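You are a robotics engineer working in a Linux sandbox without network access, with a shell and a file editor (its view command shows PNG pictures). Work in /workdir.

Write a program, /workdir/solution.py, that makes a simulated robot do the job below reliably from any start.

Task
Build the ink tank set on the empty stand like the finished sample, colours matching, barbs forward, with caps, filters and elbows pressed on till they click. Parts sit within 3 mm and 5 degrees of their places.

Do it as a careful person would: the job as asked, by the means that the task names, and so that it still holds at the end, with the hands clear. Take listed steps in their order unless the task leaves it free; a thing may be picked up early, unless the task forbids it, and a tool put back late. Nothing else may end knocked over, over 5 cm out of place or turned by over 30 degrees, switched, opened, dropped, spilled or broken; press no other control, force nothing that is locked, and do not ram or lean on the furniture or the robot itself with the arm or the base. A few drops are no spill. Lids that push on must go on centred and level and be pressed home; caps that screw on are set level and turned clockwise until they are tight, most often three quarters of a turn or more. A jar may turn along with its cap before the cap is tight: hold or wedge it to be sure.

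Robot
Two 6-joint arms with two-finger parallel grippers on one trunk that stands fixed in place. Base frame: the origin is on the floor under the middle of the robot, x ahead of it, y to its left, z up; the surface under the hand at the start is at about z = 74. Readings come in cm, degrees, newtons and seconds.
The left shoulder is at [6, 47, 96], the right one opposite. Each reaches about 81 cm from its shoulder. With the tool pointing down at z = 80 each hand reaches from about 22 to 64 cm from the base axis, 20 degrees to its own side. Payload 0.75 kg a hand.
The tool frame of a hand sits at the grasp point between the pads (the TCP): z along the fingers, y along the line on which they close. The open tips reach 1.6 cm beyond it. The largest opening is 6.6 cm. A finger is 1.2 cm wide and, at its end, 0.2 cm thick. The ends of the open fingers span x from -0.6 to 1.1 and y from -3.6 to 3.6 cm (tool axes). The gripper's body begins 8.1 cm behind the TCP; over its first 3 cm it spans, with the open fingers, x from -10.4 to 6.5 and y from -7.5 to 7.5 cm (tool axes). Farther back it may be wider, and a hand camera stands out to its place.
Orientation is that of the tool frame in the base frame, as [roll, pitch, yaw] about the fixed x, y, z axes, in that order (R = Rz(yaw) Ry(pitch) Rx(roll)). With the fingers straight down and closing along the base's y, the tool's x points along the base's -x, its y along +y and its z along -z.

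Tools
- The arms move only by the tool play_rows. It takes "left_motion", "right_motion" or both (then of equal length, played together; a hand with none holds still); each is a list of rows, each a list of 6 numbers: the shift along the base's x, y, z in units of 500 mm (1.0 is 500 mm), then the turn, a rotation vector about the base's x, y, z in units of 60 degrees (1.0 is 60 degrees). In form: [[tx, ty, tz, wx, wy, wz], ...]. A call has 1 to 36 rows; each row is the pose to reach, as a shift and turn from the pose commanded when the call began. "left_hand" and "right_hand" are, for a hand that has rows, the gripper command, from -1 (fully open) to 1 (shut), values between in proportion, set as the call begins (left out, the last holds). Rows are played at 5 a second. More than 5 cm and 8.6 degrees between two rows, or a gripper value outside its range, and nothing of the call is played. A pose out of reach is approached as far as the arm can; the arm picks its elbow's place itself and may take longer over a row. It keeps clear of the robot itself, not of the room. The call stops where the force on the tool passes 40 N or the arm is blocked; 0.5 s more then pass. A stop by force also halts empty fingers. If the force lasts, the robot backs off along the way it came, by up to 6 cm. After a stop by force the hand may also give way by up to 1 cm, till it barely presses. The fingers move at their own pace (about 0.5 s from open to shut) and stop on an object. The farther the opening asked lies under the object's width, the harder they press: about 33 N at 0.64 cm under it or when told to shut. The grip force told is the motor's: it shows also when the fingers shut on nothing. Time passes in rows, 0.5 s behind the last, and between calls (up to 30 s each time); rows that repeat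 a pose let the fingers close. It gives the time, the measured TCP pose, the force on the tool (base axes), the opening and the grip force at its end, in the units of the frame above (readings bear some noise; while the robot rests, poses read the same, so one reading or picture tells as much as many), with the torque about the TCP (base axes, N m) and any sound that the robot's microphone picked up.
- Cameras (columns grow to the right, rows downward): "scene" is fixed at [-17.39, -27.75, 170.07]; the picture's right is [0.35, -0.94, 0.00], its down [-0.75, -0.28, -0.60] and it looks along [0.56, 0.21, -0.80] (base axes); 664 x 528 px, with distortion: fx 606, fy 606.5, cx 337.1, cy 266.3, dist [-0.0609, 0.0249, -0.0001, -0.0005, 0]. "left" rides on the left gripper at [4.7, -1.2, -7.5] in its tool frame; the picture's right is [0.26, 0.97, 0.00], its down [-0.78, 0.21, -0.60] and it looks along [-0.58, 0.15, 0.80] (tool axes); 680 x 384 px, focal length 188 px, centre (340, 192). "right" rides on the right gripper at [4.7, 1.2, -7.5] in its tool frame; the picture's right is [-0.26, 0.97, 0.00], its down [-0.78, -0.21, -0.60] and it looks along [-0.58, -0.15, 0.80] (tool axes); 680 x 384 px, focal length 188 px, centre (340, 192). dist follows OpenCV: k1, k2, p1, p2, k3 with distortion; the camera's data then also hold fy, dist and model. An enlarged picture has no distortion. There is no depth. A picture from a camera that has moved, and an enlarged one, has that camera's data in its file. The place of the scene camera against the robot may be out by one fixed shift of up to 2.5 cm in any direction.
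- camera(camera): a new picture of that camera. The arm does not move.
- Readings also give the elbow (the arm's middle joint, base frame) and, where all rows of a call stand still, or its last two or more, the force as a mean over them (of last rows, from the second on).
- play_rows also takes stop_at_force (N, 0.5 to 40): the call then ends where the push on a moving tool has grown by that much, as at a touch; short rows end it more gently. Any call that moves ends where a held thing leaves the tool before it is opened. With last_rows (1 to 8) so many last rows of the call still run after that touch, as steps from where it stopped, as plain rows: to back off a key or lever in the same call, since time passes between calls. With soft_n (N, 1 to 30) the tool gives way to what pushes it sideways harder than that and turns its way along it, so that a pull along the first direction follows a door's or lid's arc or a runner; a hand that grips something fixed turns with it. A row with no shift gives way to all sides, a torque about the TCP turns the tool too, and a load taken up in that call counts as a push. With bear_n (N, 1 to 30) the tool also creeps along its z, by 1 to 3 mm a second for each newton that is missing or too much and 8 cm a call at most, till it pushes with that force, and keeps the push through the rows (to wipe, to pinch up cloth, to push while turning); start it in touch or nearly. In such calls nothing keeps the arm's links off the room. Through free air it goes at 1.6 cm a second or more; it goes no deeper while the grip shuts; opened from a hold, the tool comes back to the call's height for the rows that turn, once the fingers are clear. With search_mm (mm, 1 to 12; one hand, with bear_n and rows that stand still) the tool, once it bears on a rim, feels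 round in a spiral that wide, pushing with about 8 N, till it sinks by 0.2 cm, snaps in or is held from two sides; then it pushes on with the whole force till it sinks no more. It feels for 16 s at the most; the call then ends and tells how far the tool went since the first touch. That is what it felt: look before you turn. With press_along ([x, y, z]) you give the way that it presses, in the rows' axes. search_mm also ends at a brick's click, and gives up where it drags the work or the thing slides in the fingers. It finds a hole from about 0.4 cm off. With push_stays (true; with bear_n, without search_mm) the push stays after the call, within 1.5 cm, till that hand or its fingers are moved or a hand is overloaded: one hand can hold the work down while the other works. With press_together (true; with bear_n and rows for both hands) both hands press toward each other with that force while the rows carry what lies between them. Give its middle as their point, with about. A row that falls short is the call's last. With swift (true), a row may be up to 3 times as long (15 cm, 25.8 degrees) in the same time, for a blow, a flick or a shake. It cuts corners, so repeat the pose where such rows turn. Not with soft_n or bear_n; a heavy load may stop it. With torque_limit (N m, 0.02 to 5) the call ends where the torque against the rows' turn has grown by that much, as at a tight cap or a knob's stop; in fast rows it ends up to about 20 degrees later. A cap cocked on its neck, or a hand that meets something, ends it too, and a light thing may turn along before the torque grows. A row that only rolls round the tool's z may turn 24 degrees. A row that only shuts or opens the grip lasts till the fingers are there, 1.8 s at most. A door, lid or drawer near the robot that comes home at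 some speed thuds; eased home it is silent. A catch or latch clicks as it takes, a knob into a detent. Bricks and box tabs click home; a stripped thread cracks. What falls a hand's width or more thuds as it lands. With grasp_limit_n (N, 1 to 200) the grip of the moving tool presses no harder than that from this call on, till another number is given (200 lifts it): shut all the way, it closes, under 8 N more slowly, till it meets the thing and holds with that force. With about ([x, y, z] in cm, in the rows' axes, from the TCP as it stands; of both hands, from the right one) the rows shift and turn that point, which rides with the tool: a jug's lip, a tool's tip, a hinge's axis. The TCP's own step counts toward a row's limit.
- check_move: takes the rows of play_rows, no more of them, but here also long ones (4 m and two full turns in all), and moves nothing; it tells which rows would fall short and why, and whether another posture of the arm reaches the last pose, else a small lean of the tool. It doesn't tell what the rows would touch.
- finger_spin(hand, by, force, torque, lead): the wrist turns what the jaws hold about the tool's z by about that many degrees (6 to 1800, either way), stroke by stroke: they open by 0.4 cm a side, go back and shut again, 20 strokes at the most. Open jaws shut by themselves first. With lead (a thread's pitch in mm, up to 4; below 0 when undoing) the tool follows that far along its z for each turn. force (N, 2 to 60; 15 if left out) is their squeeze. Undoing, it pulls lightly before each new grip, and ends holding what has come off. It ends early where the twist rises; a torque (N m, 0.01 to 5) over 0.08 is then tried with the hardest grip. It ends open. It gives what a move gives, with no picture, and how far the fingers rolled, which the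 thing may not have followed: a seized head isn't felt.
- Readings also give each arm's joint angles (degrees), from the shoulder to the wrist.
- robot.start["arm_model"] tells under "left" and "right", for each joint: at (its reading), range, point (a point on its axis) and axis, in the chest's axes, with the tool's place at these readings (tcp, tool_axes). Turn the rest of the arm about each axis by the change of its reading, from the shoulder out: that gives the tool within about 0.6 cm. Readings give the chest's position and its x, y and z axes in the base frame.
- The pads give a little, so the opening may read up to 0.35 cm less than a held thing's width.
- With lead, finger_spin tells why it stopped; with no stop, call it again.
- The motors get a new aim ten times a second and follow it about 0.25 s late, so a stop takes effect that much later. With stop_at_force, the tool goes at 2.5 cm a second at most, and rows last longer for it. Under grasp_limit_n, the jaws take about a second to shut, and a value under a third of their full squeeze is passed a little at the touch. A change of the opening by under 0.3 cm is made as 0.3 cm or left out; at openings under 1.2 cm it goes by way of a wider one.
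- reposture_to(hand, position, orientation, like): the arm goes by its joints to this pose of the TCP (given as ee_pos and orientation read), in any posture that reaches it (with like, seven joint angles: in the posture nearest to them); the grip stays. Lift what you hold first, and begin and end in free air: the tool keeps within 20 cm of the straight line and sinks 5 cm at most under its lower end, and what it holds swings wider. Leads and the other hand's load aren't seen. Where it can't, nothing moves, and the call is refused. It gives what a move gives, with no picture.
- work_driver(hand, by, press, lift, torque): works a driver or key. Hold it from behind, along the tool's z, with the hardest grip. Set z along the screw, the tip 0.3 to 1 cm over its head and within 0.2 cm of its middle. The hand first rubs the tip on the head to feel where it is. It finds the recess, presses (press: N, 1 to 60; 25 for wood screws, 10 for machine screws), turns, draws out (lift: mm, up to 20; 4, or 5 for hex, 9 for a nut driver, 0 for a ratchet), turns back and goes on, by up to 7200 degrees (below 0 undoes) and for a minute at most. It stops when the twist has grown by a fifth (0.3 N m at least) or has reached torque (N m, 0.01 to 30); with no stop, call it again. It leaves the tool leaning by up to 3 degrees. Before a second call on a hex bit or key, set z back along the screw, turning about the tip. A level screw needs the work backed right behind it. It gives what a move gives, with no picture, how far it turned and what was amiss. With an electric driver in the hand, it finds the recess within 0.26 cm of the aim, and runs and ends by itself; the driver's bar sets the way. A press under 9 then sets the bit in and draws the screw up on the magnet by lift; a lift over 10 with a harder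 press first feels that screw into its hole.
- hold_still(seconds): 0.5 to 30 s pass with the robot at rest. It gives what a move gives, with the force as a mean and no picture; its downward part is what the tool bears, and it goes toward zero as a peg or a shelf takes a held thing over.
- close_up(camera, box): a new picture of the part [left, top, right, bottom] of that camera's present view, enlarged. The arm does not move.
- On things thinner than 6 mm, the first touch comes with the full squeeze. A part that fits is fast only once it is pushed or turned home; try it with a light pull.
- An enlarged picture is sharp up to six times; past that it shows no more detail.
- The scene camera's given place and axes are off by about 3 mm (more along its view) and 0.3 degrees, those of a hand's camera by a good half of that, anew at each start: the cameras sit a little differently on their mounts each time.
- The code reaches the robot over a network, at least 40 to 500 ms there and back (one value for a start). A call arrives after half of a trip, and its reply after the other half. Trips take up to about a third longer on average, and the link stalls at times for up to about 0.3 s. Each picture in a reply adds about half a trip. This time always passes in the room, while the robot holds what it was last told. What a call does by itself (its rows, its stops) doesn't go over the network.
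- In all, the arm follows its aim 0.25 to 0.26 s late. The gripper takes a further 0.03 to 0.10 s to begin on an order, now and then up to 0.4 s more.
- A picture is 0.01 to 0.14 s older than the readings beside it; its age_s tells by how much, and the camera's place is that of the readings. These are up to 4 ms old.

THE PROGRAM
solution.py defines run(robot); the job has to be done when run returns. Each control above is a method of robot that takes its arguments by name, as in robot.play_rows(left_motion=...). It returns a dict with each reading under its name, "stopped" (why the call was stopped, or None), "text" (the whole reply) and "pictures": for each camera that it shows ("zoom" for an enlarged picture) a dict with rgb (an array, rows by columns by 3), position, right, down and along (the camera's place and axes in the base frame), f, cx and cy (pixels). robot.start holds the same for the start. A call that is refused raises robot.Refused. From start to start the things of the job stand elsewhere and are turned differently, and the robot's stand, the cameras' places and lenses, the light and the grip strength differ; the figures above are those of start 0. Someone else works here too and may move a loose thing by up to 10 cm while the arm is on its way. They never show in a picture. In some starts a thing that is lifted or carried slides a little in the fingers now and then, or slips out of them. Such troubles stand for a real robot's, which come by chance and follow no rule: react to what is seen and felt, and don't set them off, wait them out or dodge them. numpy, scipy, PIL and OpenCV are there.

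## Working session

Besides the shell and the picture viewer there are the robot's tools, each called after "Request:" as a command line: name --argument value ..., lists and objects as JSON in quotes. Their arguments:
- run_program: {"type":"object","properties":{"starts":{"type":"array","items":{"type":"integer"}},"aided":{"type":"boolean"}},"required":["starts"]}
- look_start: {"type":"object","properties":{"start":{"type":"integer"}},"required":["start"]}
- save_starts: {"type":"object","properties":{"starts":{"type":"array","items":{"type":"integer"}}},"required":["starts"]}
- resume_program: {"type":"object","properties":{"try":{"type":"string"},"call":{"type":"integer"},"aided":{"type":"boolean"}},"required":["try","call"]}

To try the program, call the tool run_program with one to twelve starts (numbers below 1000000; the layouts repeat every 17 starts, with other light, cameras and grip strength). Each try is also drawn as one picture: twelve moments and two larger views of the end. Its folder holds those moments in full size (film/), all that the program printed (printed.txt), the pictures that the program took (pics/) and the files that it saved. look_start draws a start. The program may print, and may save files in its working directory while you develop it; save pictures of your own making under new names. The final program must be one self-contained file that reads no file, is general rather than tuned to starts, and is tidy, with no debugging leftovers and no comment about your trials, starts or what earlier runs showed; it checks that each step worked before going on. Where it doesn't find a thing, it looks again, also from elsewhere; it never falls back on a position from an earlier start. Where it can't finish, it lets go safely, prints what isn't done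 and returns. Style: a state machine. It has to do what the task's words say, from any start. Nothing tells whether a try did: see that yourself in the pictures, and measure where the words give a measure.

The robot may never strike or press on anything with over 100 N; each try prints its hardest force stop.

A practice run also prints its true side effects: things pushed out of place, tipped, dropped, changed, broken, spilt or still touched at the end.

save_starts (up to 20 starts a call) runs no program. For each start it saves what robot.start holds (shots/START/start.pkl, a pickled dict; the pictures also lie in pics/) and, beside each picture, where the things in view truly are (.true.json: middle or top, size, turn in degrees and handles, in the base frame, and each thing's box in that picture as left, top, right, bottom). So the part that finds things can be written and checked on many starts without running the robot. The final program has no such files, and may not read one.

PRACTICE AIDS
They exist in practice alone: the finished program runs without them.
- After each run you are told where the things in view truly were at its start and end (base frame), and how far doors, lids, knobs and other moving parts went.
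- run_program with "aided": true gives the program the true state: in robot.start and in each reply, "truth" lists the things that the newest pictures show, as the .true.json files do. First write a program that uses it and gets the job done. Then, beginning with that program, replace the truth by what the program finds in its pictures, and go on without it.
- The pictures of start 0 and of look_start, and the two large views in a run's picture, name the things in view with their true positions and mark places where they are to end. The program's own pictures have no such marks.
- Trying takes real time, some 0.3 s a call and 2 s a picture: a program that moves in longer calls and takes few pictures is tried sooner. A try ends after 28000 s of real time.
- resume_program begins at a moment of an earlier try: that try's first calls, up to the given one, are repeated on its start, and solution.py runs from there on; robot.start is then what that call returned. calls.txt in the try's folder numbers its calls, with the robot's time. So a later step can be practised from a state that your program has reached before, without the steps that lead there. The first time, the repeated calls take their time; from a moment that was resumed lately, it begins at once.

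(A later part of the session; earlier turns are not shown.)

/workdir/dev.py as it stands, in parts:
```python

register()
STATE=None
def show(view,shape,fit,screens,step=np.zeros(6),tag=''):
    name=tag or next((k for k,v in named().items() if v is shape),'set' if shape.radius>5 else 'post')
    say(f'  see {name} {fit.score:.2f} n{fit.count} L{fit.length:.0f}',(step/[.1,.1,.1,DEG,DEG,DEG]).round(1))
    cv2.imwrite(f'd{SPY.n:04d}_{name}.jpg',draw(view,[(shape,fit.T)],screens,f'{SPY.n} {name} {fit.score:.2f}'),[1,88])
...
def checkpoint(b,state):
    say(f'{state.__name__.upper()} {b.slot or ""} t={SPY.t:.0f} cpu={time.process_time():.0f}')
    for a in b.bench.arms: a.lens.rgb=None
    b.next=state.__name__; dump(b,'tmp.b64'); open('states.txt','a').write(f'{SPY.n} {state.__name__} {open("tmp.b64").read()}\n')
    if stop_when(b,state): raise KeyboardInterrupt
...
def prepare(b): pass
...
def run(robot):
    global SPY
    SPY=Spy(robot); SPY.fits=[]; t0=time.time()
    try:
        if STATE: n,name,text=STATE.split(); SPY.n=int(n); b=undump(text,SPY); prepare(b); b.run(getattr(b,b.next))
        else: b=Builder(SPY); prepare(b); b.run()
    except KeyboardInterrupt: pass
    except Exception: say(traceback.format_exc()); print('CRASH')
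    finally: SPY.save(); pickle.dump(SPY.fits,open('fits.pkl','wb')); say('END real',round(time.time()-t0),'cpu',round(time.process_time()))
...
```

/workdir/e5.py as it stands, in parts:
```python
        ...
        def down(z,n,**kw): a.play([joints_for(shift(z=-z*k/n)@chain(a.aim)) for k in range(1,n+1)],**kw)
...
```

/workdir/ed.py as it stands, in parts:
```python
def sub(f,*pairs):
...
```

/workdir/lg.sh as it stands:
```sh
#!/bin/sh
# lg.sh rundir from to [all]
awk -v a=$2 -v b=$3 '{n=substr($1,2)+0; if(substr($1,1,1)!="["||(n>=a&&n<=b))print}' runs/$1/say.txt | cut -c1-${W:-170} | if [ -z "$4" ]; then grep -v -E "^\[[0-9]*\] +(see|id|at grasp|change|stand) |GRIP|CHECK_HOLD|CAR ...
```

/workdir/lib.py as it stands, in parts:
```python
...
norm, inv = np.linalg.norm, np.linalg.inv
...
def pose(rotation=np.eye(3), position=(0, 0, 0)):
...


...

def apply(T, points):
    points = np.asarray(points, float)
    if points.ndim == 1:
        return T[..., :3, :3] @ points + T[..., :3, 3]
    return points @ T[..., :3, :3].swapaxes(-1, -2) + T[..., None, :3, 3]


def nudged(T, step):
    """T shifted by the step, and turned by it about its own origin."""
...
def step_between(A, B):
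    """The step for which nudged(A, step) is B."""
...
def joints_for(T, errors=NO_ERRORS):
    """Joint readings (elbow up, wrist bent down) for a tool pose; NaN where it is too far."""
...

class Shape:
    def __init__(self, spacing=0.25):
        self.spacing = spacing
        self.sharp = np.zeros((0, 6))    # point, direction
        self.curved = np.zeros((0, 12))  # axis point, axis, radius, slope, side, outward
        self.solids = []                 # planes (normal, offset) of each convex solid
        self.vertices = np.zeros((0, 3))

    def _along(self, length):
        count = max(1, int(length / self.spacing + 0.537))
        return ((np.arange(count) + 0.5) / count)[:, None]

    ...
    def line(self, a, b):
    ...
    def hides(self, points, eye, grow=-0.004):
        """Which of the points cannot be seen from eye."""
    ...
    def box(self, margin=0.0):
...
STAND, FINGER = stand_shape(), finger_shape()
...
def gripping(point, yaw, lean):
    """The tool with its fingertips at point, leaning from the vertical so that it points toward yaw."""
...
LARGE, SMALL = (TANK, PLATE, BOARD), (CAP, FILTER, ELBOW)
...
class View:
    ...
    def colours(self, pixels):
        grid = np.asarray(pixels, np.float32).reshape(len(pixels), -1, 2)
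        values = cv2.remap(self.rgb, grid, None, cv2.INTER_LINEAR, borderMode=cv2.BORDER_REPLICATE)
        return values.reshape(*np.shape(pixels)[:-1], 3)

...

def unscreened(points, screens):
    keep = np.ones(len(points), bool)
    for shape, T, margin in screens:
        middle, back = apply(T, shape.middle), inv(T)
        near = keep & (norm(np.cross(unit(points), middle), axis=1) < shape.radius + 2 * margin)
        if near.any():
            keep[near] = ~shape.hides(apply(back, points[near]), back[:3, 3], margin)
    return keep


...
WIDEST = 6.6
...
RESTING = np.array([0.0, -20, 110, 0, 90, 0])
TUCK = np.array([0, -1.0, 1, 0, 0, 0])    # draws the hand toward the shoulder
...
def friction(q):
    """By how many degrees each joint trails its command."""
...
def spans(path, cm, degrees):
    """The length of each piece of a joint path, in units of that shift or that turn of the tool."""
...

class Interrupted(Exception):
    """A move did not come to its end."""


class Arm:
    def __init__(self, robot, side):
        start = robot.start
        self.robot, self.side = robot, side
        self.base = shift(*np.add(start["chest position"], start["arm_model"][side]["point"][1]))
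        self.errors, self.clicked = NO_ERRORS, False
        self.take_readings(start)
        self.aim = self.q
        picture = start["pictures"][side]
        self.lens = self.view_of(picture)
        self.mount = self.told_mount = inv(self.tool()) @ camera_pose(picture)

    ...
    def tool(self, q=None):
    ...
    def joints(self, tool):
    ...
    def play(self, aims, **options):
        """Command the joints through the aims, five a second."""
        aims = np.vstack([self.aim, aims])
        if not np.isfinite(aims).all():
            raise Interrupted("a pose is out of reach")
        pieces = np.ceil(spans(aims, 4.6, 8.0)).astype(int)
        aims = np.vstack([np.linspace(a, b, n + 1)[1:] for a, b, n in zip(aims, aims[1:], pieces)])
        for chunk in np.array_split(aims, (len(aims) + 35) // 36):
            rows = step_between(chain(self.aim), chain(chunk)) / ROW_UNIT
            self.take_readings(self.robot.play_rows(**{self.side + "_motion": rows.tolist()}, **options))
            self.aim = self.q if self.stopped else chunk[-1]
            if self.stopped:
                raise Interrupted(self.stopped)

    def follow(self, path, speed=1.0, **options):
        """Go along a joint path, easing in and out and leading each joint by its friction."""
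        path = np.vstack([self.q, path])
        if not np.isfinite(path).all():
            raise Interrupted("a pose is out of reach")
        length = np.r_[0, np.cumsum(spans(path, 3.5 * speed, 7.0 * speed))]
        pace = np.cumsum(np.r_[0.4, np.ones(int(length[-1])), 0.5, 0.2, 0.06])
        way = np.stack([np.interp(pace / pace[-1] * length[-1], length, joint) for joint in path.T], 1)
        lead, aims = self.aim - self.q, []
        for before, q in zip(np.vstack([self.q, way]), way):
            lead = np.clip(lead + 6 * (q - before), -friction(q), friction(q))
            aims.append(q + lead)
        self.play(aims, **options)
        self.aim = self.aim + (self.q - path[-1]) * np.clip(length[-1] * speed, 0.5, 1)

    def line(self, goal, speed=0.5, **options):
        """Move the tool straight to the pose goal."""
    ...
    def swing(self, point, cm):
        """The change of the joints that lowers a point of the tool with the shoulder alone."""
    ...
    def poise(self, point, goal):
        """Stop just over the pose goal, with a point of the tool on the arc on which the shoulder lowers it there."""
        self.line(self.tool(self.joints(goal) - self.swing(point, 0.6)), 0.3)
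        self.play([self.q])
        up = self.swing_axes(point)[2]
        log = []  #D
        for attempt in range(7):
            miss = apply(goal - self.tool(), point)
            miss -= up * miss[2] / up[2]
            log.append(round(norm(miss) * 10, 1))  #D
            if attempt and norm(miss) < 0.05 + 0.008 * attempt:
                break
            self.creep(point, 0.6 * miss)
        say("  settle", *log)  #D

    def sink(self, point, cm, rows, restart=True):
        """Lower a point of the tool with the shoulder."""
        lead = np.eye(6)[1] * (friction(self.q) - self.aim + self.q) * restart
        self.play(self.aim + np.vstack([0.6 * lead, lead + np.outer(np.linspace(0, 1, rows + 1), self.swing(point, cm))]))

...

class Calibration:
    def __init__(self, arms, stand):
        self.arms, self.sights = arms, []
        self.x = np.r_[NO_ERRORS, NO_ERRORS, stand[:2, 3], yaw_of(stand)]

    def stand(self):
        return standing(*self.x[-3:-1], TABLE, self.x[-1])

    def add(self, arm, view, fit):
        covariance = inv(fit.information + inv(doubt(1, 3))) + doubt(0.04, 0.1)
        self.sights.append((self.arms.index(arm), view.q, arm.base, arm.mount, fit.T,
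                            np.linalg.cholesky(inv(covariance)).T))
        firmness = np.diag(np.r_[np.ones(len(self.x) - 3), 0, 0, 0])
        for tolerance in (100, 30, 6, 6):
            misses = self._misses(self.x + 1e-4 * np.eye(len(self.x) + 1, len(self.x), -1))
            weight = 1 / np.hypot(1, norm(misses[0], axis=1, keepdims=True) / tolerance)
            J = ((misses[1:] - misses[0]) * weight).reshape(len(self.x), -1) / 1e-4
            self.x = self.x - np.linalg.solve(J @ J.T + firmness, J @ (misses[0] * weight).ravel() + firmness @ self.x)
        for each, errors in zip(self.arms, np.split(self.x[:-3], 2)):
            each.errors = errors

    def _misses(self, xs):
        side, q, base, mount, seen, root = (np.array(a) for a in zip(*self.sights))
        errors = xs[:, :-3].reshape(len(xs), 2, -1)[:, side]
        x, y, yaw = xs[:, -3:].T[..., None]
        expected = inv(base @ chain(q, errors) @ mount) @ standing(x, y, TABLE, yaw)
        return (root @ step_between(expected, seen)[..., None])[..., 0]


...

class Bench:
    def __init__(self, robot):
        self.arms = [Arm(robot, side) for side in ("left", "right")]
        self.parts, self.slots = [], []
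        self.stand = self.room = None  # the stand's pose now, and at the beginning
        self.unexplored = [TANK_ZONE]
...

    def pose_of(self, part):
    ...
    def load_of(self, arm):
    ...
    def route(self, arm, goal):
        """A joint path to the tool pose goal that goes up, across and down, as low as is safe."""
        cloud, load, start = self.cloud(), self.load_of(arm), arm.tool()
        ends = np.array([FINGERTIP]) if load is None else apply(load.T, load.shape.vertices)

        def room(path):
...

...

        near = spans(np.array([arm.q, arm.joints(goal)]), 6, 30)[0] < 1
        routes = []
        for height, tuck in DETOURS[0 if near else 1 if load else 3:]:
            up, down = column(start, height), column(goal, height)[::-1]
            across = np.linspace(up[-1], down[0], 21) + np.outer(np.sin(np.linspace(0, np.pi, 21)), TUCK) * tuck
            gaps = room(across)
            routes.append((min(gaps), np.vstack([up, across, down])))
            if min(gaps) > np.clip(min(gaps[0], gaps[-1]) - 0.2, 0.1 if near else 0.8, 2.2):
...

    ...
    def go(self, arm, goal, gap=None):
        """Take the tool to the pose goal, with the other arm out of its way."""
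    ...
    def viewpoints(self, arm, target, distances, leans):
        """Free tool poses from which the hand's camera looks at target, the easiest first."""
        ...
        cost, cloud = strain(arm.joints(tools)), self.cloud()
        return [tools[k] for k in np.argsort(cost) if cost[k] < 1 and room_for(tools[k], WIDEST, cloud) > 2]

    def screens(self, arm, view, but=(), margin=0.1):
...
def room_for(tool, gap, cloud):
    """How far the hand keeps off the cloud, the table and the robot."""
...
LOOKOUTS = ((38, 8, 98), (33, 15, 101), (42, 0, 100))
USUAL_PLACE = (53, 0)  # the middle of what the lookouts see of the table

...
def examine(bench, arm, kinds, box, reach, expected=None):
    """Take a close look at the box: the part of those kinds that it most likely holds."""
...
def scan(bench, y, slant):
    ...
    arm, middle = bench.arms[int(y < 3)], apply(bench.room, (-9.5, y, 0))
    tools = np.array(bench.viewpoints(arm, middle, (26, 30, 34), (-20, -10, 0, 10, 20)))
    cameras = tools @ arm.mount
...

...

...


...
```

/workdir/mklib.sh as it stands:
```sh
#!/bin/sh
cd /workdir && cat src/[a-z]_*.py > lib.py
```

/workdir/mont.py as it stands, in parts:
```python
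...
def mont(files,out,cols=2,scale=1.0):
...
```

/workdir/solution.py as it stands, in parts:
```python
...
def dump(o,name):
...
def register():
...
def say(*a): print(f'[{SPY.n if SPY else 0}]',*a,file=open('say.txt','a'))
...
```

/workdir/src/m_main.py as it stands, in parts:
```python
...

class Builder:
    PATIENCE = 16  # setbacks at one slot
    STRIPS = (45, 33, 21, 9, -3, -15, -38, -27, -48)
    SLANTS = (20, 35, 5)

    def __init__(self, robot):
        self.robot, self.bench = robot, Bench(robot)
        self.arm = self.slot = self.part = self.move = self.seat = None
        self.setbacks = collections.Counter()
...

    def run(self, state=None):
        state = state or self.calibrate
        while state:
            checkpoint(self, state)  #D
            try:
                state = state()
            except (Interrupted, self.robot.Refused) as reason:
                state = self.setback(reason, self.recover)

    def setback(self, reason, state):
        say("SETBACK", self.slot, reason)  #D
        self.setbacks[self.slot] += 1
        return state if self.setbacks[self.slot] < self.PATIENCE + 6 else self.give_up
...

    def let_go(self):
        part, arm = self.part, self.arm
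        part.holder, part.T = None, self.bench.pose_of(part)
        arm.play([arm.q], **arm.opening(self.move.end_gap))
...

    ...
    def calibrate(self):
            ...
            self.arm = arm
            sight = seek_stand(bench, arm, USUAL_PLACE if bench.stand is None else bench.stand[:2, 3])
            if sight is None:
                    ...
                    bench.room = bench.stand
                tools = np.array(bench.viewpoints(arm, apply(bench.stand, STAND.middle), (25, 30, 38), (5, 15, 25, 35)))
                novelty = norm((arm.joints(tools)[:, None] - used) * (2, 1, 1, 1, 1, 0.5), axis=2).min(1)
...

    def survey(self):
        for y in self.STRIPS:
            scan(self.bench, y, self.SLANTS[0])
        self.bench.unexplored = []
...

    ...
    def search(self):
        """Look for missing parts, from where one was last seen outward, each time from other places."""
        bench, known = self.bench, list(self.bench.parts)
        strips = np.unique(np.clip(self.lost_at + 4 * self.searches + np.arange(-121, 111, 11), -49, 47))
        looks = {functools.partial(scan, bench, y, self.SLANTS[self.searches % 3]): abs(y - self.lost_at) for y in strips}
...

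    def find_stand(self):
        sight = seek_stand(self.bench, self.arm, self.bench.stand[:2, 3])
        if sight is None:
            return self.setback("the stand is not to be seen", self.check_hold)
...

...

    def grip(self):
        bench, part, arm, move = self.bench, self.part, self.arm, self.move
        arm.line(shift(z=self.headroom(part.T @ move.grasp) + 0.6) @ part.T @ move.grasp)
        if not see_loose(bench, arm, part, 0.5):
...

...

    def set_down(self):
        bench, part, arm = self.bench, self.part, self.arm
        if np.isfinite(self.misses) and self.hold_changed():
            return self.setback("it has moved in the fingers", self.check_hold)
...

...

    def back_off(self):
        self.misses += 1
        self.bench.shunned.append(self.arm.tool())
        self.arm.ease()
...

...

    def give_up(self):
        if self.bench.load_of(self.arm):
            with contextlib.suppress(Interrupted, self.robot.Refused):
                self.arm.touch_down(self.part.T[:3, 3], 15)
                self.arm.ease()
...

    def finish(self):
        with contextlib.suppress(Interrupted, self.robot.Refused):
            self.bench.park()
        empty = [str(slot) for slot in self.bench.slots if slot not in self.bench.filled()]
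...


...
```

```bash
cd /workdir && for s in 68:236:262 77:152:200 72:414:440 74:312:326; do IFS=: read a b c <<< "$s"; echo "== $a"; W=150 ./lg.sh 026_start$a $b $c | grep -v -E "settle|  id " | head -24; done
```

```text
== 68
[240]   gap 5.13 5.2 [ 2.2   0.06  0.75 -0.07 -0.12 -0.21]
[242]   plan yellow tank 2.8 2 | r5.2 [36.  1.] h151 l30 c0.0 > [56. -8.] h90 l30 c0.3
[243]    TEXT stopped in row 6 (right hand): the held thing left the tool; the commanded pose is now the measured one
[243] SETBACK yellow tank stopped in row 6 (right hand): the held thing left the tool; the commanded pose is now the measured one
[243] RECOVER yellow tank t=468 cpu=162
[245] SETBACK yellow tank the hand is empty
[245] SEARCH yellow tank t=471 cpu=162
== 77
[156]   gap 0.91 0.97 [-1.01  1.24 -0.36 -0.05 -0.34 -0.05]
[158]   plan blue tank 2.6 2 | l1.0 [35. 22.] h109 l15 c0.0 > [51.  5.] h-90 l15 c0.1
[159]    TEXT stopped in row 4 (left hand): the held thing left the tool; the commanded pose is now the measured one
[159] SETBACK blue tank stopped in row 4 (left hand): the held thing left the tool; the commanded pose is now the measured one
[159] RECOVER blue tank t=331 cpu=151
[161] SETBACK blue tank the hand is empty
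[161] SEARCH blue tank t=334 cpu=151
[165] LOCATE blue tank t=336 cpu=156
[165]   plan blue tank 4.2 38 | l1.0 [38. 23.] h102 l15 c0.8 > [51.  5.] h-90 l15 c0.9
[171]   gap 0.91 0.97 [ 0.31  1.14  0.2   0.23 -0.09 -0.23]
[173]   plan blue tank 2.6 2 | l1.0 [38. 23.] h102 l15 c0.0 > [51.  5.] h-90 l15 c0.1
[185]   over [ 1.  -0.4 23.5 -0.5 -0.6  0.1] F[-0.8  1.6 -2.4] bias 0.0
[186]   sunk [ 1.2 -1.1 22.9 -0.6 -0.6  0.1] F[ 1.1 -1.   1. ]
[187]   sunk [-0.4  0.5 16.7 -0.2 -0.4 -0.1] F[-1.9  1.  -0.5]
[188]   lowered [-0.4  0.7  3.1 -0.5 -0.5 -0.3] F[ 1.6 -1.9  0.5]
[189]   pushed 5 [-0.4  1.4 -2.1  0.2  0.1 -0.2] [ 2.1 -1.1  0.1]
[191]   sits [-0.3 -1.3  2.6 -3.1 -0.8 -0.3] F[-0.4  0.6 -2.4]
[195]   PLACED blue tank [-0.17  1.15 -0.95  0.83  0.1   0.15]
[195] LOCATE yellow tank t=392 cpu=161
[195]   plan yellow tank 4.8 10 | l1.0 [31. 33.] h-74 l30 c1.3 > [51. -3.] h-75 l30 c1.0
[197] SETBACK yellow tank it lies otherwise
[197] LOCATE yellow tank t=398 cpu=165
[197]   plan yellow tank 4.6 14 | l1.0 [31. 33.] h105 l30 c1.0 > [51. -3.] h-75 l30 c1.0
== 72
[417]   PLACED yellow cap [-1.19  1.27  1.09 -0.15  0.18  0.  ]
[417] LOCATE black cap t=839 cpu=206
[417]   plan black cap 19.9 524 | r1.6 [ 25. -33.] h0 l40 c4.8 > [ 33. -17.] h120 l50 c4.8 | r1.6 [ 33. -17.] h120 l40 c2.8 > [44.  4.] h0 l50 c2.5
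[420] SETBACK black cap it lies otherwise
[420] LOCATE black cap t=852 cpu=214
[420]   plan black cap 4.1 59 | r1.6 [ 25. -33.] h170 l30 c1.3 > [44.  4.] h90 l30 c0.3
[423] SETBACK black cap it is not where it was
[423] SEARCH black cap t=863 cpu=216
== 74
[318]   gap 1.4 1.6 [ 1.31 -0.16  0.04  0.03 -0.29 -0.41]
[320] SETBACK blue cap there is no way on with this hold
[320]   plan blue cap 5.6 89 | r1.6 [ 37. -43.] h-90 l35 c0.0 > [29. -7.] h135 l35 c0.4 | l1.6 [29. -7.] h-135 l15 c0.1 > [44.  4.] h-61 l15 c0.1
[326]   down [-1.68 -0.49 -3.3  -0.04  1.05 -0.63] [-2.1 -2.2 14.1]
```

```bash
cd /workdir && grep -n -B4 -A12 'TEXT.*pop' runs/026_start78/say.txt | cut -c1-150; echo; grep -n -B4 -A6 'TEXT.*pop' runs/024_start50/say.txt | cut -c1-150; echo; W=150 ./lg.sh 026_start72 418 430 all | head -20
```

```text
696-[718]   pushed 12 [ 0.   0.  -0.2 -0.  -0.1  0.3] [ 4.4 -5.1 10.7]
697-[719]   pushed 19 [ 0.1  0.1 -0.4 -0.2 -0.   0.2] [ 3.3 -3.6 15.7]
698-[720]    TEXT heard: snap
699-[720]   pushed 26 [ 0.1  0.1 -1.4 -0.4  0.1  0.4] [ 5.9 -7.3 19.3]
700:[721]    TEXT heard: pop
701-[722]   see held 0.84 n103 L5 [-0.1  0.1 -0.   0.8 -0.7  1. ]
702-[722]   sits [-0.9 -0.1  1.2 -0.9 -0.3 -0.9] F[ 1.8 -2.5  2.5]
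703-[723]    TEXT heard: snap
704-[724] INSPECT black elbow t=1190 cpu=279
705-[725]   see set 0.76 n659 L49 [-0.1 -0.2  0.7 -0.3  0.3 -0. ]
706-[726]   see elbow 0.78 n144 L8 [-0.8  0.7 -0.7  0.  -0.  -1.5]
707-[726]   PLACED black elbow [-0.83  0.56 -0.74  0.04 -0.01 -1.47]
708-[726] CHOOSE black elbow t=1190 cpu=282
709-[726] FINISH black elbow t=1190 cpu=282
710-[727] END real 2596 cpu 282

596-[636]   pushed 12 [-0.3  0.1 -1.  -0.3  0.1  0.3] [ 4.1 -7.1  9.8]
597-[637]   pushed 19 [-0.4  0.1 -1.  -0.8  0.1  0.7] [ 5.3 -7.  14.2]
598-[638]    TEXT heard: snap
599-[638]   pushed 26 [-0.5 -0.1 -2.1 -0.9  0.4  0.6] [ 4.8 -7.5 19.2]
600:[639]    TEXT heard: pop
601-[640]   see held 0.83 n117 s1.2 [ 0.   0.  -0.2  0.2 -0.3  0.1]
602-[640]   sits [-1.4  0.   2.1 -0.9  0.   0.2] F[-1.3  3.8  0.4]
603-[642] TAMP red elbow t=1315 cpu=520
604-[643]   see set 0.67 n867 s1.7 [-0.8  0.6 -0.1  0.2 -0.1 -0.5]
605-[644]   see elbow 0.87 n172 s1.0 [-0.8 -0.4  1.8 -0.   0.1  0.7]
606-[644]   PLACED red elbow [-0.86 -0.35  1.81 -0.    0.09  0.65]

[419]   see peg board 0.73 n157 L12 [-0.4 -0.9  2.9 -0.2  0.4  0.4]
[420]   id [-21.2 -31.2   0.9] black cap 0.22 t0; black cap -0.02 t180;
[420]   change [  -3.58    1.28  -18.06 -147.61  102.73    0.19]
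[420] SETBACK black cap it lies otherwise
[420] LOCATE black cap t=852 cpu=214
[420]   plan black cap 4.1 59 | r1.6 [ 25. -33.] h170 l30 c1.3 > [44.  4.] h90 l30 c0.3
[422]   see peg board 0.93 n129 L15 [ 1.8 -0.7 -3.  -0.   0.   0.3]
[423]   id [-24.5 -31.5   1.4] black elbow -0.27 t0; black elbow -0.28 t90;
[423] SETBACK black cap it is not where it was
[423] CHOOSE black cap t=863 cpu=216
[423] SEARCH black cap t=863 cpu=216
[426]   id [  7.  -25.1   1.1] white filter -0.06 t0; white filter -0.14 t90;
[427]   id [-12.6 -36.5   1.5] white filter -0.56 t0; black cap -0.68 t180;
[428]   id [-13.6 -26.2   1. ] black elbow -0.23 t0; white filter -0.56 t1;
[429]   id [-14.7 -37.1   1.8] black elbow -0.27 t1; black cap -0.68 t180;
[430]   id [-11.4 -31.7   1.6] black elbow -0.37 t0; white filter -0.30 t0;
```

```bash
cd /workdir && python3 - <<'E'
import glob,re
from mont import mont
import cv2
ims=[]
for d in sorted(glob.glob('runs/026_*')):
    f=sorted(glob.glob(d+'/d*_set.jpg'))[-1]
    ims.append(cv2.imread(f))
mont(ims,'m.jpg',3,0.62)
E
```

```text
(no output)
```

View /workdir/m.jpg

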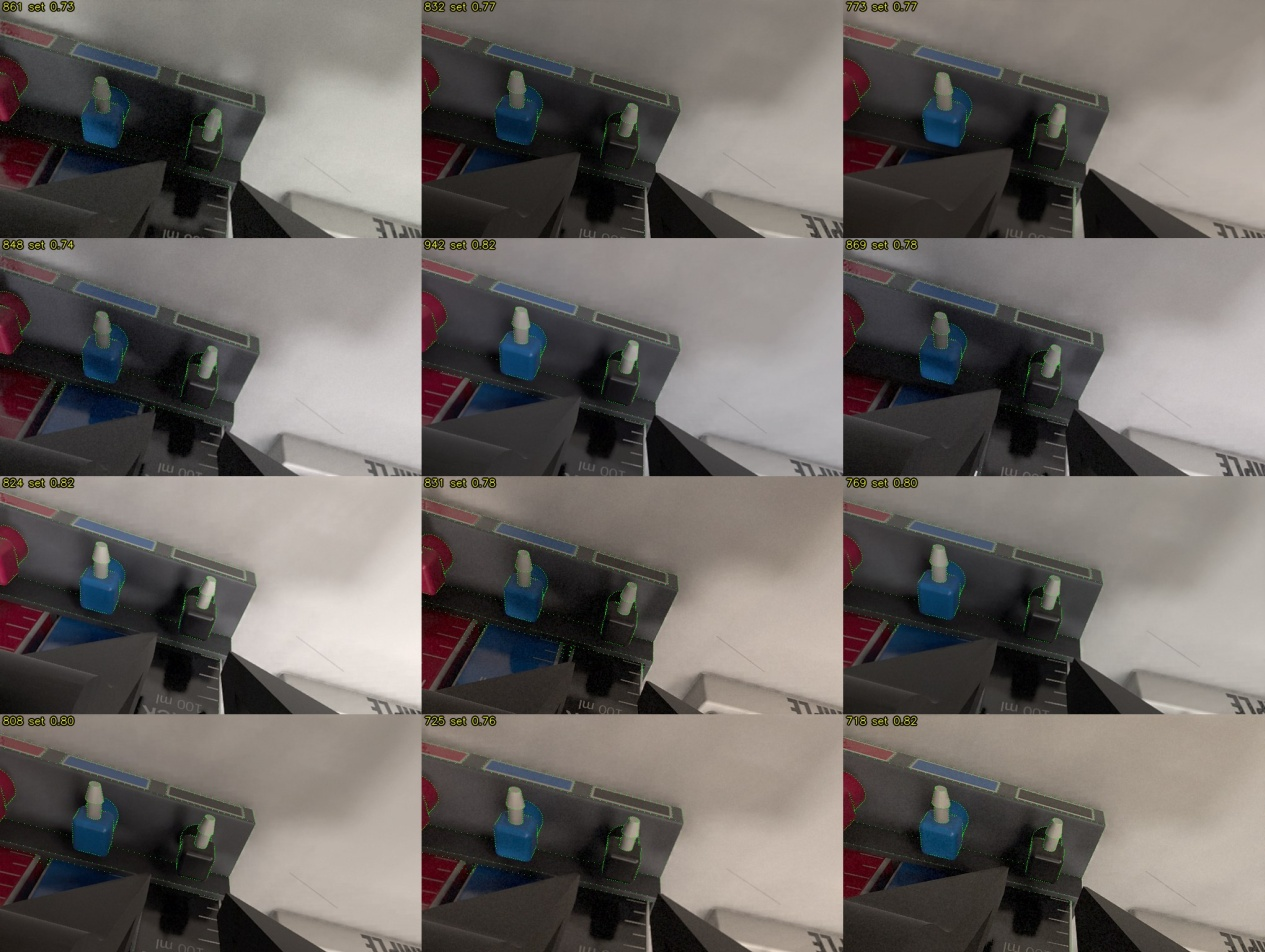

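```bash
cd /workdir && ./mklib.sh && python3 - <<'E'
import warnings
from lib import *
import scipy; print(scipy.__version__, np.__version__)
for f in (lambda: step_between(pose(), pose()*np.nan), lambda: spans(np.array([RESTING, RESTING*np.nan]),6,30), lambda: inv(pose()*np.nan), lambda: nudged(pose(), np.full(6,np.nan)), lambda: joints_for(pose()*np.nan), lambda: joints_for(np.eye(4)@np.array([]))):
    try: print('ok', np.ravel(f())[:3])
    except Exception as e: print(type(e).__mro__[:2], e)
E
grep -v '#D$' lib.py | awk 'length>120 {print FILENAME": "NR": "length": "$0}'; python3 - <<'E'
import ast,re,collections
src=''.join(l for l in open('/workdir/lib.py') if not l.rstrip().endswith('#D'))
t=ast.parse(src)
uses=collections.Counter()
for n in ast.walk(t):
    if isinstance(n,ast.Name) and isinstance(n.ctx,ast.Load): uses[n.id]+=1
    if isinstance(n,ast.Attribute) and isinstance(n.ctx,ast.Load): uses[n.attr]+=1
for n in ast.walk(t):
    if isinstance(n,(ast.FunctionDef,ast.ClassDef)) and not uses[n.name]: print('unused def',n.name)
    if isinstance(n,ast.Name) and isinstance(n.ctx,ast.Store) and not uses[n.id] and n.id!='_': print('unused name',n.id,n.lineno)
    if isinstance(n,ast.Attribute) and isinstance(n.ctx,ast.Store) and not uses[n.attr]: print('unused attr',n.attr,n.lineno)
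    if isinstance(n,ast.FunctionDef):
        loads={m.id for m in ast.walk(n) if isinstance(m,ast.Name) and isinstance(m.ctx,ast.Load)}
        for m in ast.walk(n):
            if isinstance(m,ast.Name) and isinstance(m.ctx,ast.Store) and m.id not in loads and m.id!='_': print('unused local',n.name,m.id)
            if isinstance(m,ast.arg) and m.arg not in loads and m.arg!='self': print('unused arg',n.name,m.arg)
print([n.name for n in ast.walk(t) if isinstance(n,(ast.FunctionDef,ast.ClassDef)) and not ast.get_docstring(n) and n.end_lineno-n.lineno>2])
E
cat fake.py | head -40
```

```text
1.16.1 2.3.5
(<class 'numpy.linalg.LinAlgError'>, <class 'ValueError'>) SVD did not converge
(<class 'numpy.linalg.LinAlgError'>, <class 'ValueError'>) SVD did not converge
ok [nan nan nan]
ok [nan nan nan]
ok [nan nan nan]
(<class 'ValueError'>, <class 'Exception'>) matmul: Input operand 1 has a mismatch in its core dimension 0, with gufunc signature (n?,k),(k,m?)->(n?,m?) (size 0 is different from 4)
-: 694: 122:         self.length = shape.spacing * (3 / KDTree(sphere).query_ball_point(sphere, 1.5, return_length=True).clip(3)).sum()
-: 879: 122:         self.play(self.aim + np.vstack([0.6 * lead, lead + np.outer(np.linspace(0, 1, rows + 1), self.swing(point, cm))]))
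-: 1148: 121:         bench.go(arm, gripping(np.multiply(place, (1, side, 1)), -side * 15, 20), None if bench.load_of(arm) else WIDEST)
-: 1293: 129:     """The best fit of a shape that lies in one of those ways, within reach cm of spot. One that is mostly hidden scores less."""
-: 1309: 121:     """The part of one of the kinds that best explains what the view shows near spot. Its score is 0 for a bare proof."""
-: 1649: 122:         looks = {functools.partial(scan, bench, y, self.SLANTS[self.searches % 3]): abs(y - self.lost_at) for y in strips}
-: 1684: 125:         seen = examine(bench, arm, SMALL if part.kind in SMALL else [part.kind], apply(part.T, part.shape.box(1.2)), 2, part)
unused def __init__
unused def __init__
unused def __init__
unused def __str__
unused def __init__
unused def __init__
unused def __init__
unused def __init__
unused def __init__
unused def __init__
unused def __init__
unused def __init__
unused arg setback reason
['pose', 'apply', 'Shape', 'stand_shape', 'tank_shape', 'plate_shape', 'elbow_shape', 'board_shape', 'unscreened', 'Arm', 'Calibration', 'Bench', 'Builder', '__init__', 'solid', 'line', 'ring', 'rounded_box', '__init__', '__init__', 'colours', '__init__', '__init__', 'take_readings', 'view_of', 'add', '_misses', '__init__', '__init__', 'pose_of', 'park', '__init__', 'run', 'let_go', 'survey', 'find_stand', 'grip', 'set_down', 'back_off', 'give_up', 'finish', 'room']
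"""dry-run robot: perfect arm, replays start pictures"""
import pickle,numpy as np,copy,lib
from lib import *
class Fake:
    Refused=Exception
    def __init__(s,n):
        s.start=pickle.load(open(f'/workdir/shots/{n}/start.pkl','rb')); s.r=copy.copy(s.start); s.A={h:Arm(s,h) for h in('left','right')}; s.T={h:a.tool() for h,a in s.A.items()}
    def play_rows(s,**k):
        for h,a in s.A.items():
            if h+'_motion' in k:
                R=np.array(k[h+'_motion']); assert np.isfinite(R).all(); T=s.T[h]=nudged(s.T[h],R[-1]*ROW_UNIT); s.r['time']+=.7+.2*len(R)
                s.r[h+'_ee_pos']=T[:3,3]; s.r[h+'_orientation']=Rotation.from_matrix(T[:3,:3]).as_euler('xyz',True); s.r[h+'_joint angles']=np.insert(a.joints(T)*JOINT_SIGNS[h],2,0)
                if h+'_hand' in k: s.r[h+'_finger_gap']=3.3*(1-k[h+'_hand'])
        return dict(s.r)
    def close_up(s,camera,box=None):
        C=s.T[camera]@s.A[camera].told_mount; p=dict(s.start['pictures'][camera],position=C[:3,3],right=C[:3,0],down=C[:3,1],along=C[:3,2]); return {'pictures':{'zoom':p,camera:p},'text':''}
    camera=close_up
numpy/linalg/_linalg.py:2431: RuntimeWarning: invalid value encountered in det
  r = _umath_linalg.det(a, signature=signature)
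```

```bash
cd /workdir && python3 - <<'E'
from ed import *
s=open('src/a_base.py').read()
open('src/a_base.py','w').write('''"""Build the ink tank set: four tanks, the cover plate, and a cap, a filter and an elbow for each tank.

Things are found by fitting the edges of simple models to pictures from the hands' cameras. First both arms
are calibrated against the stand, and the bench is searched for the parts. Then each part is looked at, gripped,
looked at in the fingers, carried (with a new hold on the way if it needs one), lined up with its seat as seen
from close by, let down, pressed home and inspected. Builder, at the end of the file, is the state machine.
"""

'''+s)
sub('src/a_base.py','''def apply(T, points):
''','''def apply(T, points):
    """A point, or rows of points, moved by T."""
''')
sub('src/c_shape.py','''class Shape:
    def __init__''','''class Shape:
    """A thing's model, built up piece by piece. spacing is the distance between its edge points."""

    def __init__''')
sub('src/e_view.py','''def unscreened(points, screens):
''','''def unscreened(points, screens):
    """Which of the points no screen hides."""
''','''        self.length = shape.spacing * (3 / KDTree(sphere).query_ball_point(sphere, 1.5, return_length=True).clip(3)).sum()
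''','''        crowding = KDTree(sphere).query_ball_point(sphere, 1.5, return_length=True).clip(3) / 3
        self.length = (shape.spacing / crowding).sum()
''','''        grid = np.asarray(pixels, np.float32).reshape(len(pixels), -1, 2)
        values = cv2.remap(self.rgb, grid, None,''','''        places = np.asarray(pixels, np.float32).reshape(len(pixels), -1, 2)
        values = cv2.remap(self.rgb, places, None,''')
sub('src/f_arm.py','''class Interrupted(Exception):
    """A move did not come to its end."""


class Arm:
    def __init__''','''class Interrupted(Exception):
    """A move cannot be made, or did not come to its end."""


def reachable(q):
    """The joint readings q, provided that the arm can take them up."""
    if not np.isfinite(q).all():
        raise Interrupted("a pose is out of reach")
    return q


class Arm:
    """q holds the joints' readings and aim their command. clicked tells whether a part has snapped on."""

    def __init__''','''        aims = np.vstack([self.aim, aims])
        if not np.isfinite(aims).all():
            raise Interrupted("a pose is out of reach")
''','''        aims = reachable(np.vstack([self.aim, aims]))
''','''        path = np.vstack([self.q, path])
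        if not np.isfinite(path).all():
            raise Interrupted("a pose is out of reach")
''','''        path = reachable(np.vstack([self.q, path]))
''','self.line(self.tool(self.joints(goal) - self.swing(point, 0.6)), 0.3)','self.line(self.tool(reachable(self.joints(goal)) - self.swing(point, 0.6)), 0.3)',
'''        self.play(self.aim + np.vstack([0.6 * lead, lead + np.outer(np.linspace(0, 1, rows + 1), self.swing(point, cm))]))
''','''        way = np.outer(np.linspace(0, 1, rows + 1), self.swing(point, cm))
        self.play(self.aim + np.vstack([0.6 * lead, lead + way]))
''','''        """Lower a point of the tool with the shoulder."""''','''        """Lower a point of the tool with the shoulder. restart first takes up the shoulder's friction."""''')
sub('src/g_cal.py','''class Calibration:
''','''class Calibration:
    """x holds the errors of both arms, then the stand's x, y and yaw."""

''','''    def add(self, arm, view, fit):
''','''    def add(self, arm, view, fit):
        """Take in a sight of the stand, and give both arms their new errors."""
''')
sub('src/h_bench.py','''class Bench:
''','''class Bench:
    """All that is known of the workplace."""

''','''        cloud, load, start = self.cloud(), self.load_of(arm), arm.tool()
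''','''        near = spans(reachable(np.array([arm.q, arm.joints(goal)])), 6, 30)[0] < 1
        cloud, load, start = self.cloud(), self.load_of(arm), arm.tool()
''','''        near = spans(np.array([arm.q, arm.joints(goal)]), 6, 30)[0] < 1
''','','''            across = np.linspace(up[-1], down[0], 21) + np.outer(np.sin(np.linspace(0, np.pi, 21)), TUCK) * tuck
            gaps = room(across)
            routes.append((min(gaps), np.vstack([up, across, down])))''','''            over = np.linspace(up[-1], down[0], 21) + np.outer(np.sin(np.linspace(0, np.pi, 21)), TUCK) * tuck
            gaps = room(over)
            routes.append((min(gaps), np.vstack([up, over, down])))''',
'''        return [tools[k] for k in np.argsort(cost) if cost[k] < 1 and room_for(tools[k], WIDEST, cloud) > 2]
''','''        free = [k for k in np.argsort(cost) if cost[k] < 1 and room_for(tools[k], WIDEST, cloud) > 2]
        if not free:
            raise Interrupted("there is no place to look from")
        return tools[free]
''')
sub('src/i_sight.py','''        bench.go(arm, gripping(np.multiply(place, (1, side, 1)), -side * 15, 20), None if bench.load_of(arm) else WIDEST)
''','''        tool = gripping(np.multiply(place, (1, side, 1)), -side * 15, 20)
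        bench.go(arm, tool, None if bench.load_of(arm) else WIDEST)
''','USUAL_PLACE = (53, 0)  # the middle of what the lookouts see of the table','AHEAD = (53, 0)  # the middle of what the lookouts see of the table')
sub('src/j_find.py','''    """The best fit of a shape that lies in one of those ways, within reach cm of spot. One that is mostly hidden scores less."""''',
'''    """The best fit of a shape that lies in one of those ways within reach cm of spot; if hidden, it scores less."""''',
'''    """The part of one of the kinds that best explains what the view shows near spot. Its score is 0 for a bare proof."""''',
'''    """The part of those kinds that best explains what the view shows near spot. Its score is 0 for a bare proof."""''',
'tools = np.array(bench.viewpoints(arm, middle, (26, 30, 34), (-20, -10, 0, 10, 20)))','tools = bench.viewpoints(arm, middle, (26, 30, 34), (-20, -10, 0, 10, 20))')
sub('src/m_main.py','USUAL_PLACE','AHEAD',
'tools = np.array(bench.viewpoints(arm, apply(bench.stand, STAND.middle), (25, 30, 38), (5, 15, 25, 35)))','tools = bench.viewpoints(arm, apply(bench.stand, STAND.middle), (25, 30, 38), (5, 15, 25, 35))',
'''        bench, known = self.bench, list(self.bench.parts)
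''','''        bench, known, slant = self.bench, list(self.bench.parts), self.SLANTS[self.searches % len(self.SLANTS)]
''','scan, bench, y, self.SLANTS[self.searches % 3]): abs','scan, bench, y, slant): abs',
'''        seen = examine(bench, arm, SMALL if part.kind in SMALL else [part.kind], apply(part.T, part.shape.box(1.2)), 2, part)
''','''        kinds = SMALL if part.kind in SMALL else [part.kind]
        seen = examine(bench, arm, kinds, apply(part.T, part.shape.box(1.2)), 2, part)
''','''class Builder:
    PATIENCE = 16  # setbacks at one slot
    STRIPS = (45, 33, 21, 9, -3, -15, -38, -27, -48)
    SLANTS = (20, 35, 5)
''','''class Builder:
    """The state machine, with the arm, slot, part, move and seat that it is busy with."""

    PATIENCE = 16                                     # setbacks at one slot
    STRIPS = (45, 33, 21, 9, -3, -15, -38, -27, -48)  # cm to the left of the stand
    SLANTS = (20, 35, 5)                              # of the camera, in one search after another
''','''        self.robot, self.bench = robot, Bench(robot)
''','''        self.robot, self.bench, self.state = robot, Bench(robot), self.calibrate
''','''    def run(self, state=None):
        state = state or self.calibrate
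        while state:
            checkpoint(self, state)  #D
            try:
                state = state()
            except (Interrupted, self.robot.Refused) as reason:
                state = self.setback(reason, self.recover)

    def setback(self, reason, state):
        say("SETBACK", self.slot, reason)  #D
''','''    @property
    def mishaps(self):
        """What may cut a state short: a stopped move, a refused call, or geometry that has no solution."""
        return Interrupted, self.robot.Refused, ValueError

    def run(self):
        while self.state:
            checkpoint(self, self.state)  #D
            try:
                self.state = self.state()
            except self.mishaps as reason:
                isinstance(reason, ValueError) and say(traceback.format_exc())  #D
                self.state = self.setback(reason, self.recover)

    def setback(self, reason, state):
        """Report that a step has failed, and go on with that state unless it has failed too often."""
        print(f"Setback at the {self.slot or 'start'}: {reason}")
        say("SETBACK", self.slot, reason)  #D
''','''    def let_go(self):
''','''    def let_go(self):
        """Open the fingers and lift them clear of the part."""
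''','''    def survey(self):
''','''    def survey(self):
        """Look over the whole bench for the parts."""
''','''    def find_stand(self):
''','''    def find_stand(self):
        """Look for the stand from afar, with the part still in the hand."""
''','''    def grip(self):
''','''    def grip(self):
        """Look once more from close by, shut the fingers on the part, and see by their gap that they have it."""
''','''    def set_down(self):
''','''    def set_down(self):
        """Put the part on the free spot, and see that it stays there."""
''','''    def back_off(self):
''','''    def back_off(self):
        """Lift the part off its seat for another try."""
''','''    def give_up(self):
        if self.bench.load_of(self.arm):
            with contextlib.suppress(Interrupted, self.robot.Refused):''','''    def give_up(self):
        """Lower what the hand holds until it rests on something, and let it go."""
        if self.bench.load_of(self.arm):
            with contextlib.suppress(*self.mishaps):''','''    def finish(self):
        with contextlib.suppress(Interrupted, self.robot.Refused):''','''    def finish(self):
        """Take the hands clear, and say what is not done."""
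        with contextlib.suppress(*self.mishaps):''')
sub('dev.py',"b.next=state.__name__; dump(b,'tmp.b64');","b.next=state.__name__; b.state=None; dump(b,'tmp.b64'); b.state=state;","prepare(b); b.run(getattr(b,b.next))","prepare(b); b.state=getattr(b,b.next); b.run()",
"register()\n","register()\ndef print(*a,**k):\n    import builtins\n    if not str(a[0]).startswith('Setback'): builtins.print(*a,**k)\n")
E
cat > mkfinal.sh <<'E'
#!/bin/sh
cd /workdir && ./mklib.sh && grep -v '#D$' lib.py > solution.py && python3 -c "import solution" && awk 'length>120 {print NR": too long"}' solution.py; wc solution.py; md5sum solution.py
E
chmod +x mkfinal.sh; ./mk.sh e13.py && ./mkfinal.sh; grep -n -E "say\(|SPY|snap\(|show\(|told\(|keep\(|MM\b|traceback|open\(|#D" solution.py; grep -n -i -E "trial|start [0-9]|run [0-9]|layout|debug|TODO" solution.py; python3 - <<'E'
import ast,builtins,symtable
src=open('/workdir/solution.py').read()
import solution
def walk(t):
    for s in t.get_symbols():
        if s.is_global() and s.is_referenced() and not hasattr(solution,s.get_name()) and not hasattr(builtins,s.get_name()): print('undefined',t.get_name(),s.get_name())
    for c in t.get_children(): walk(c)
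walk(symtable.symtable(src,'s','exec'))
E
```

```text
 1928 11952 95817 solution.py
665345953a7efbaaaa09b76b1bb6ec87  solution.py
```

```bash
cd /workdir && md5sum solution.py && cp solution.py final_027.py && rm -rf src_027 && cp -r src src_027 && tail -5 solution.py
```

```text
665345953a7efbaaaa09b76b1bb6ec87  solution.py
            print("Not done: " + ", ".join(empty) + "." if empty else "The set is complete.")


def run(robot):
    Builder(robot).run()
```

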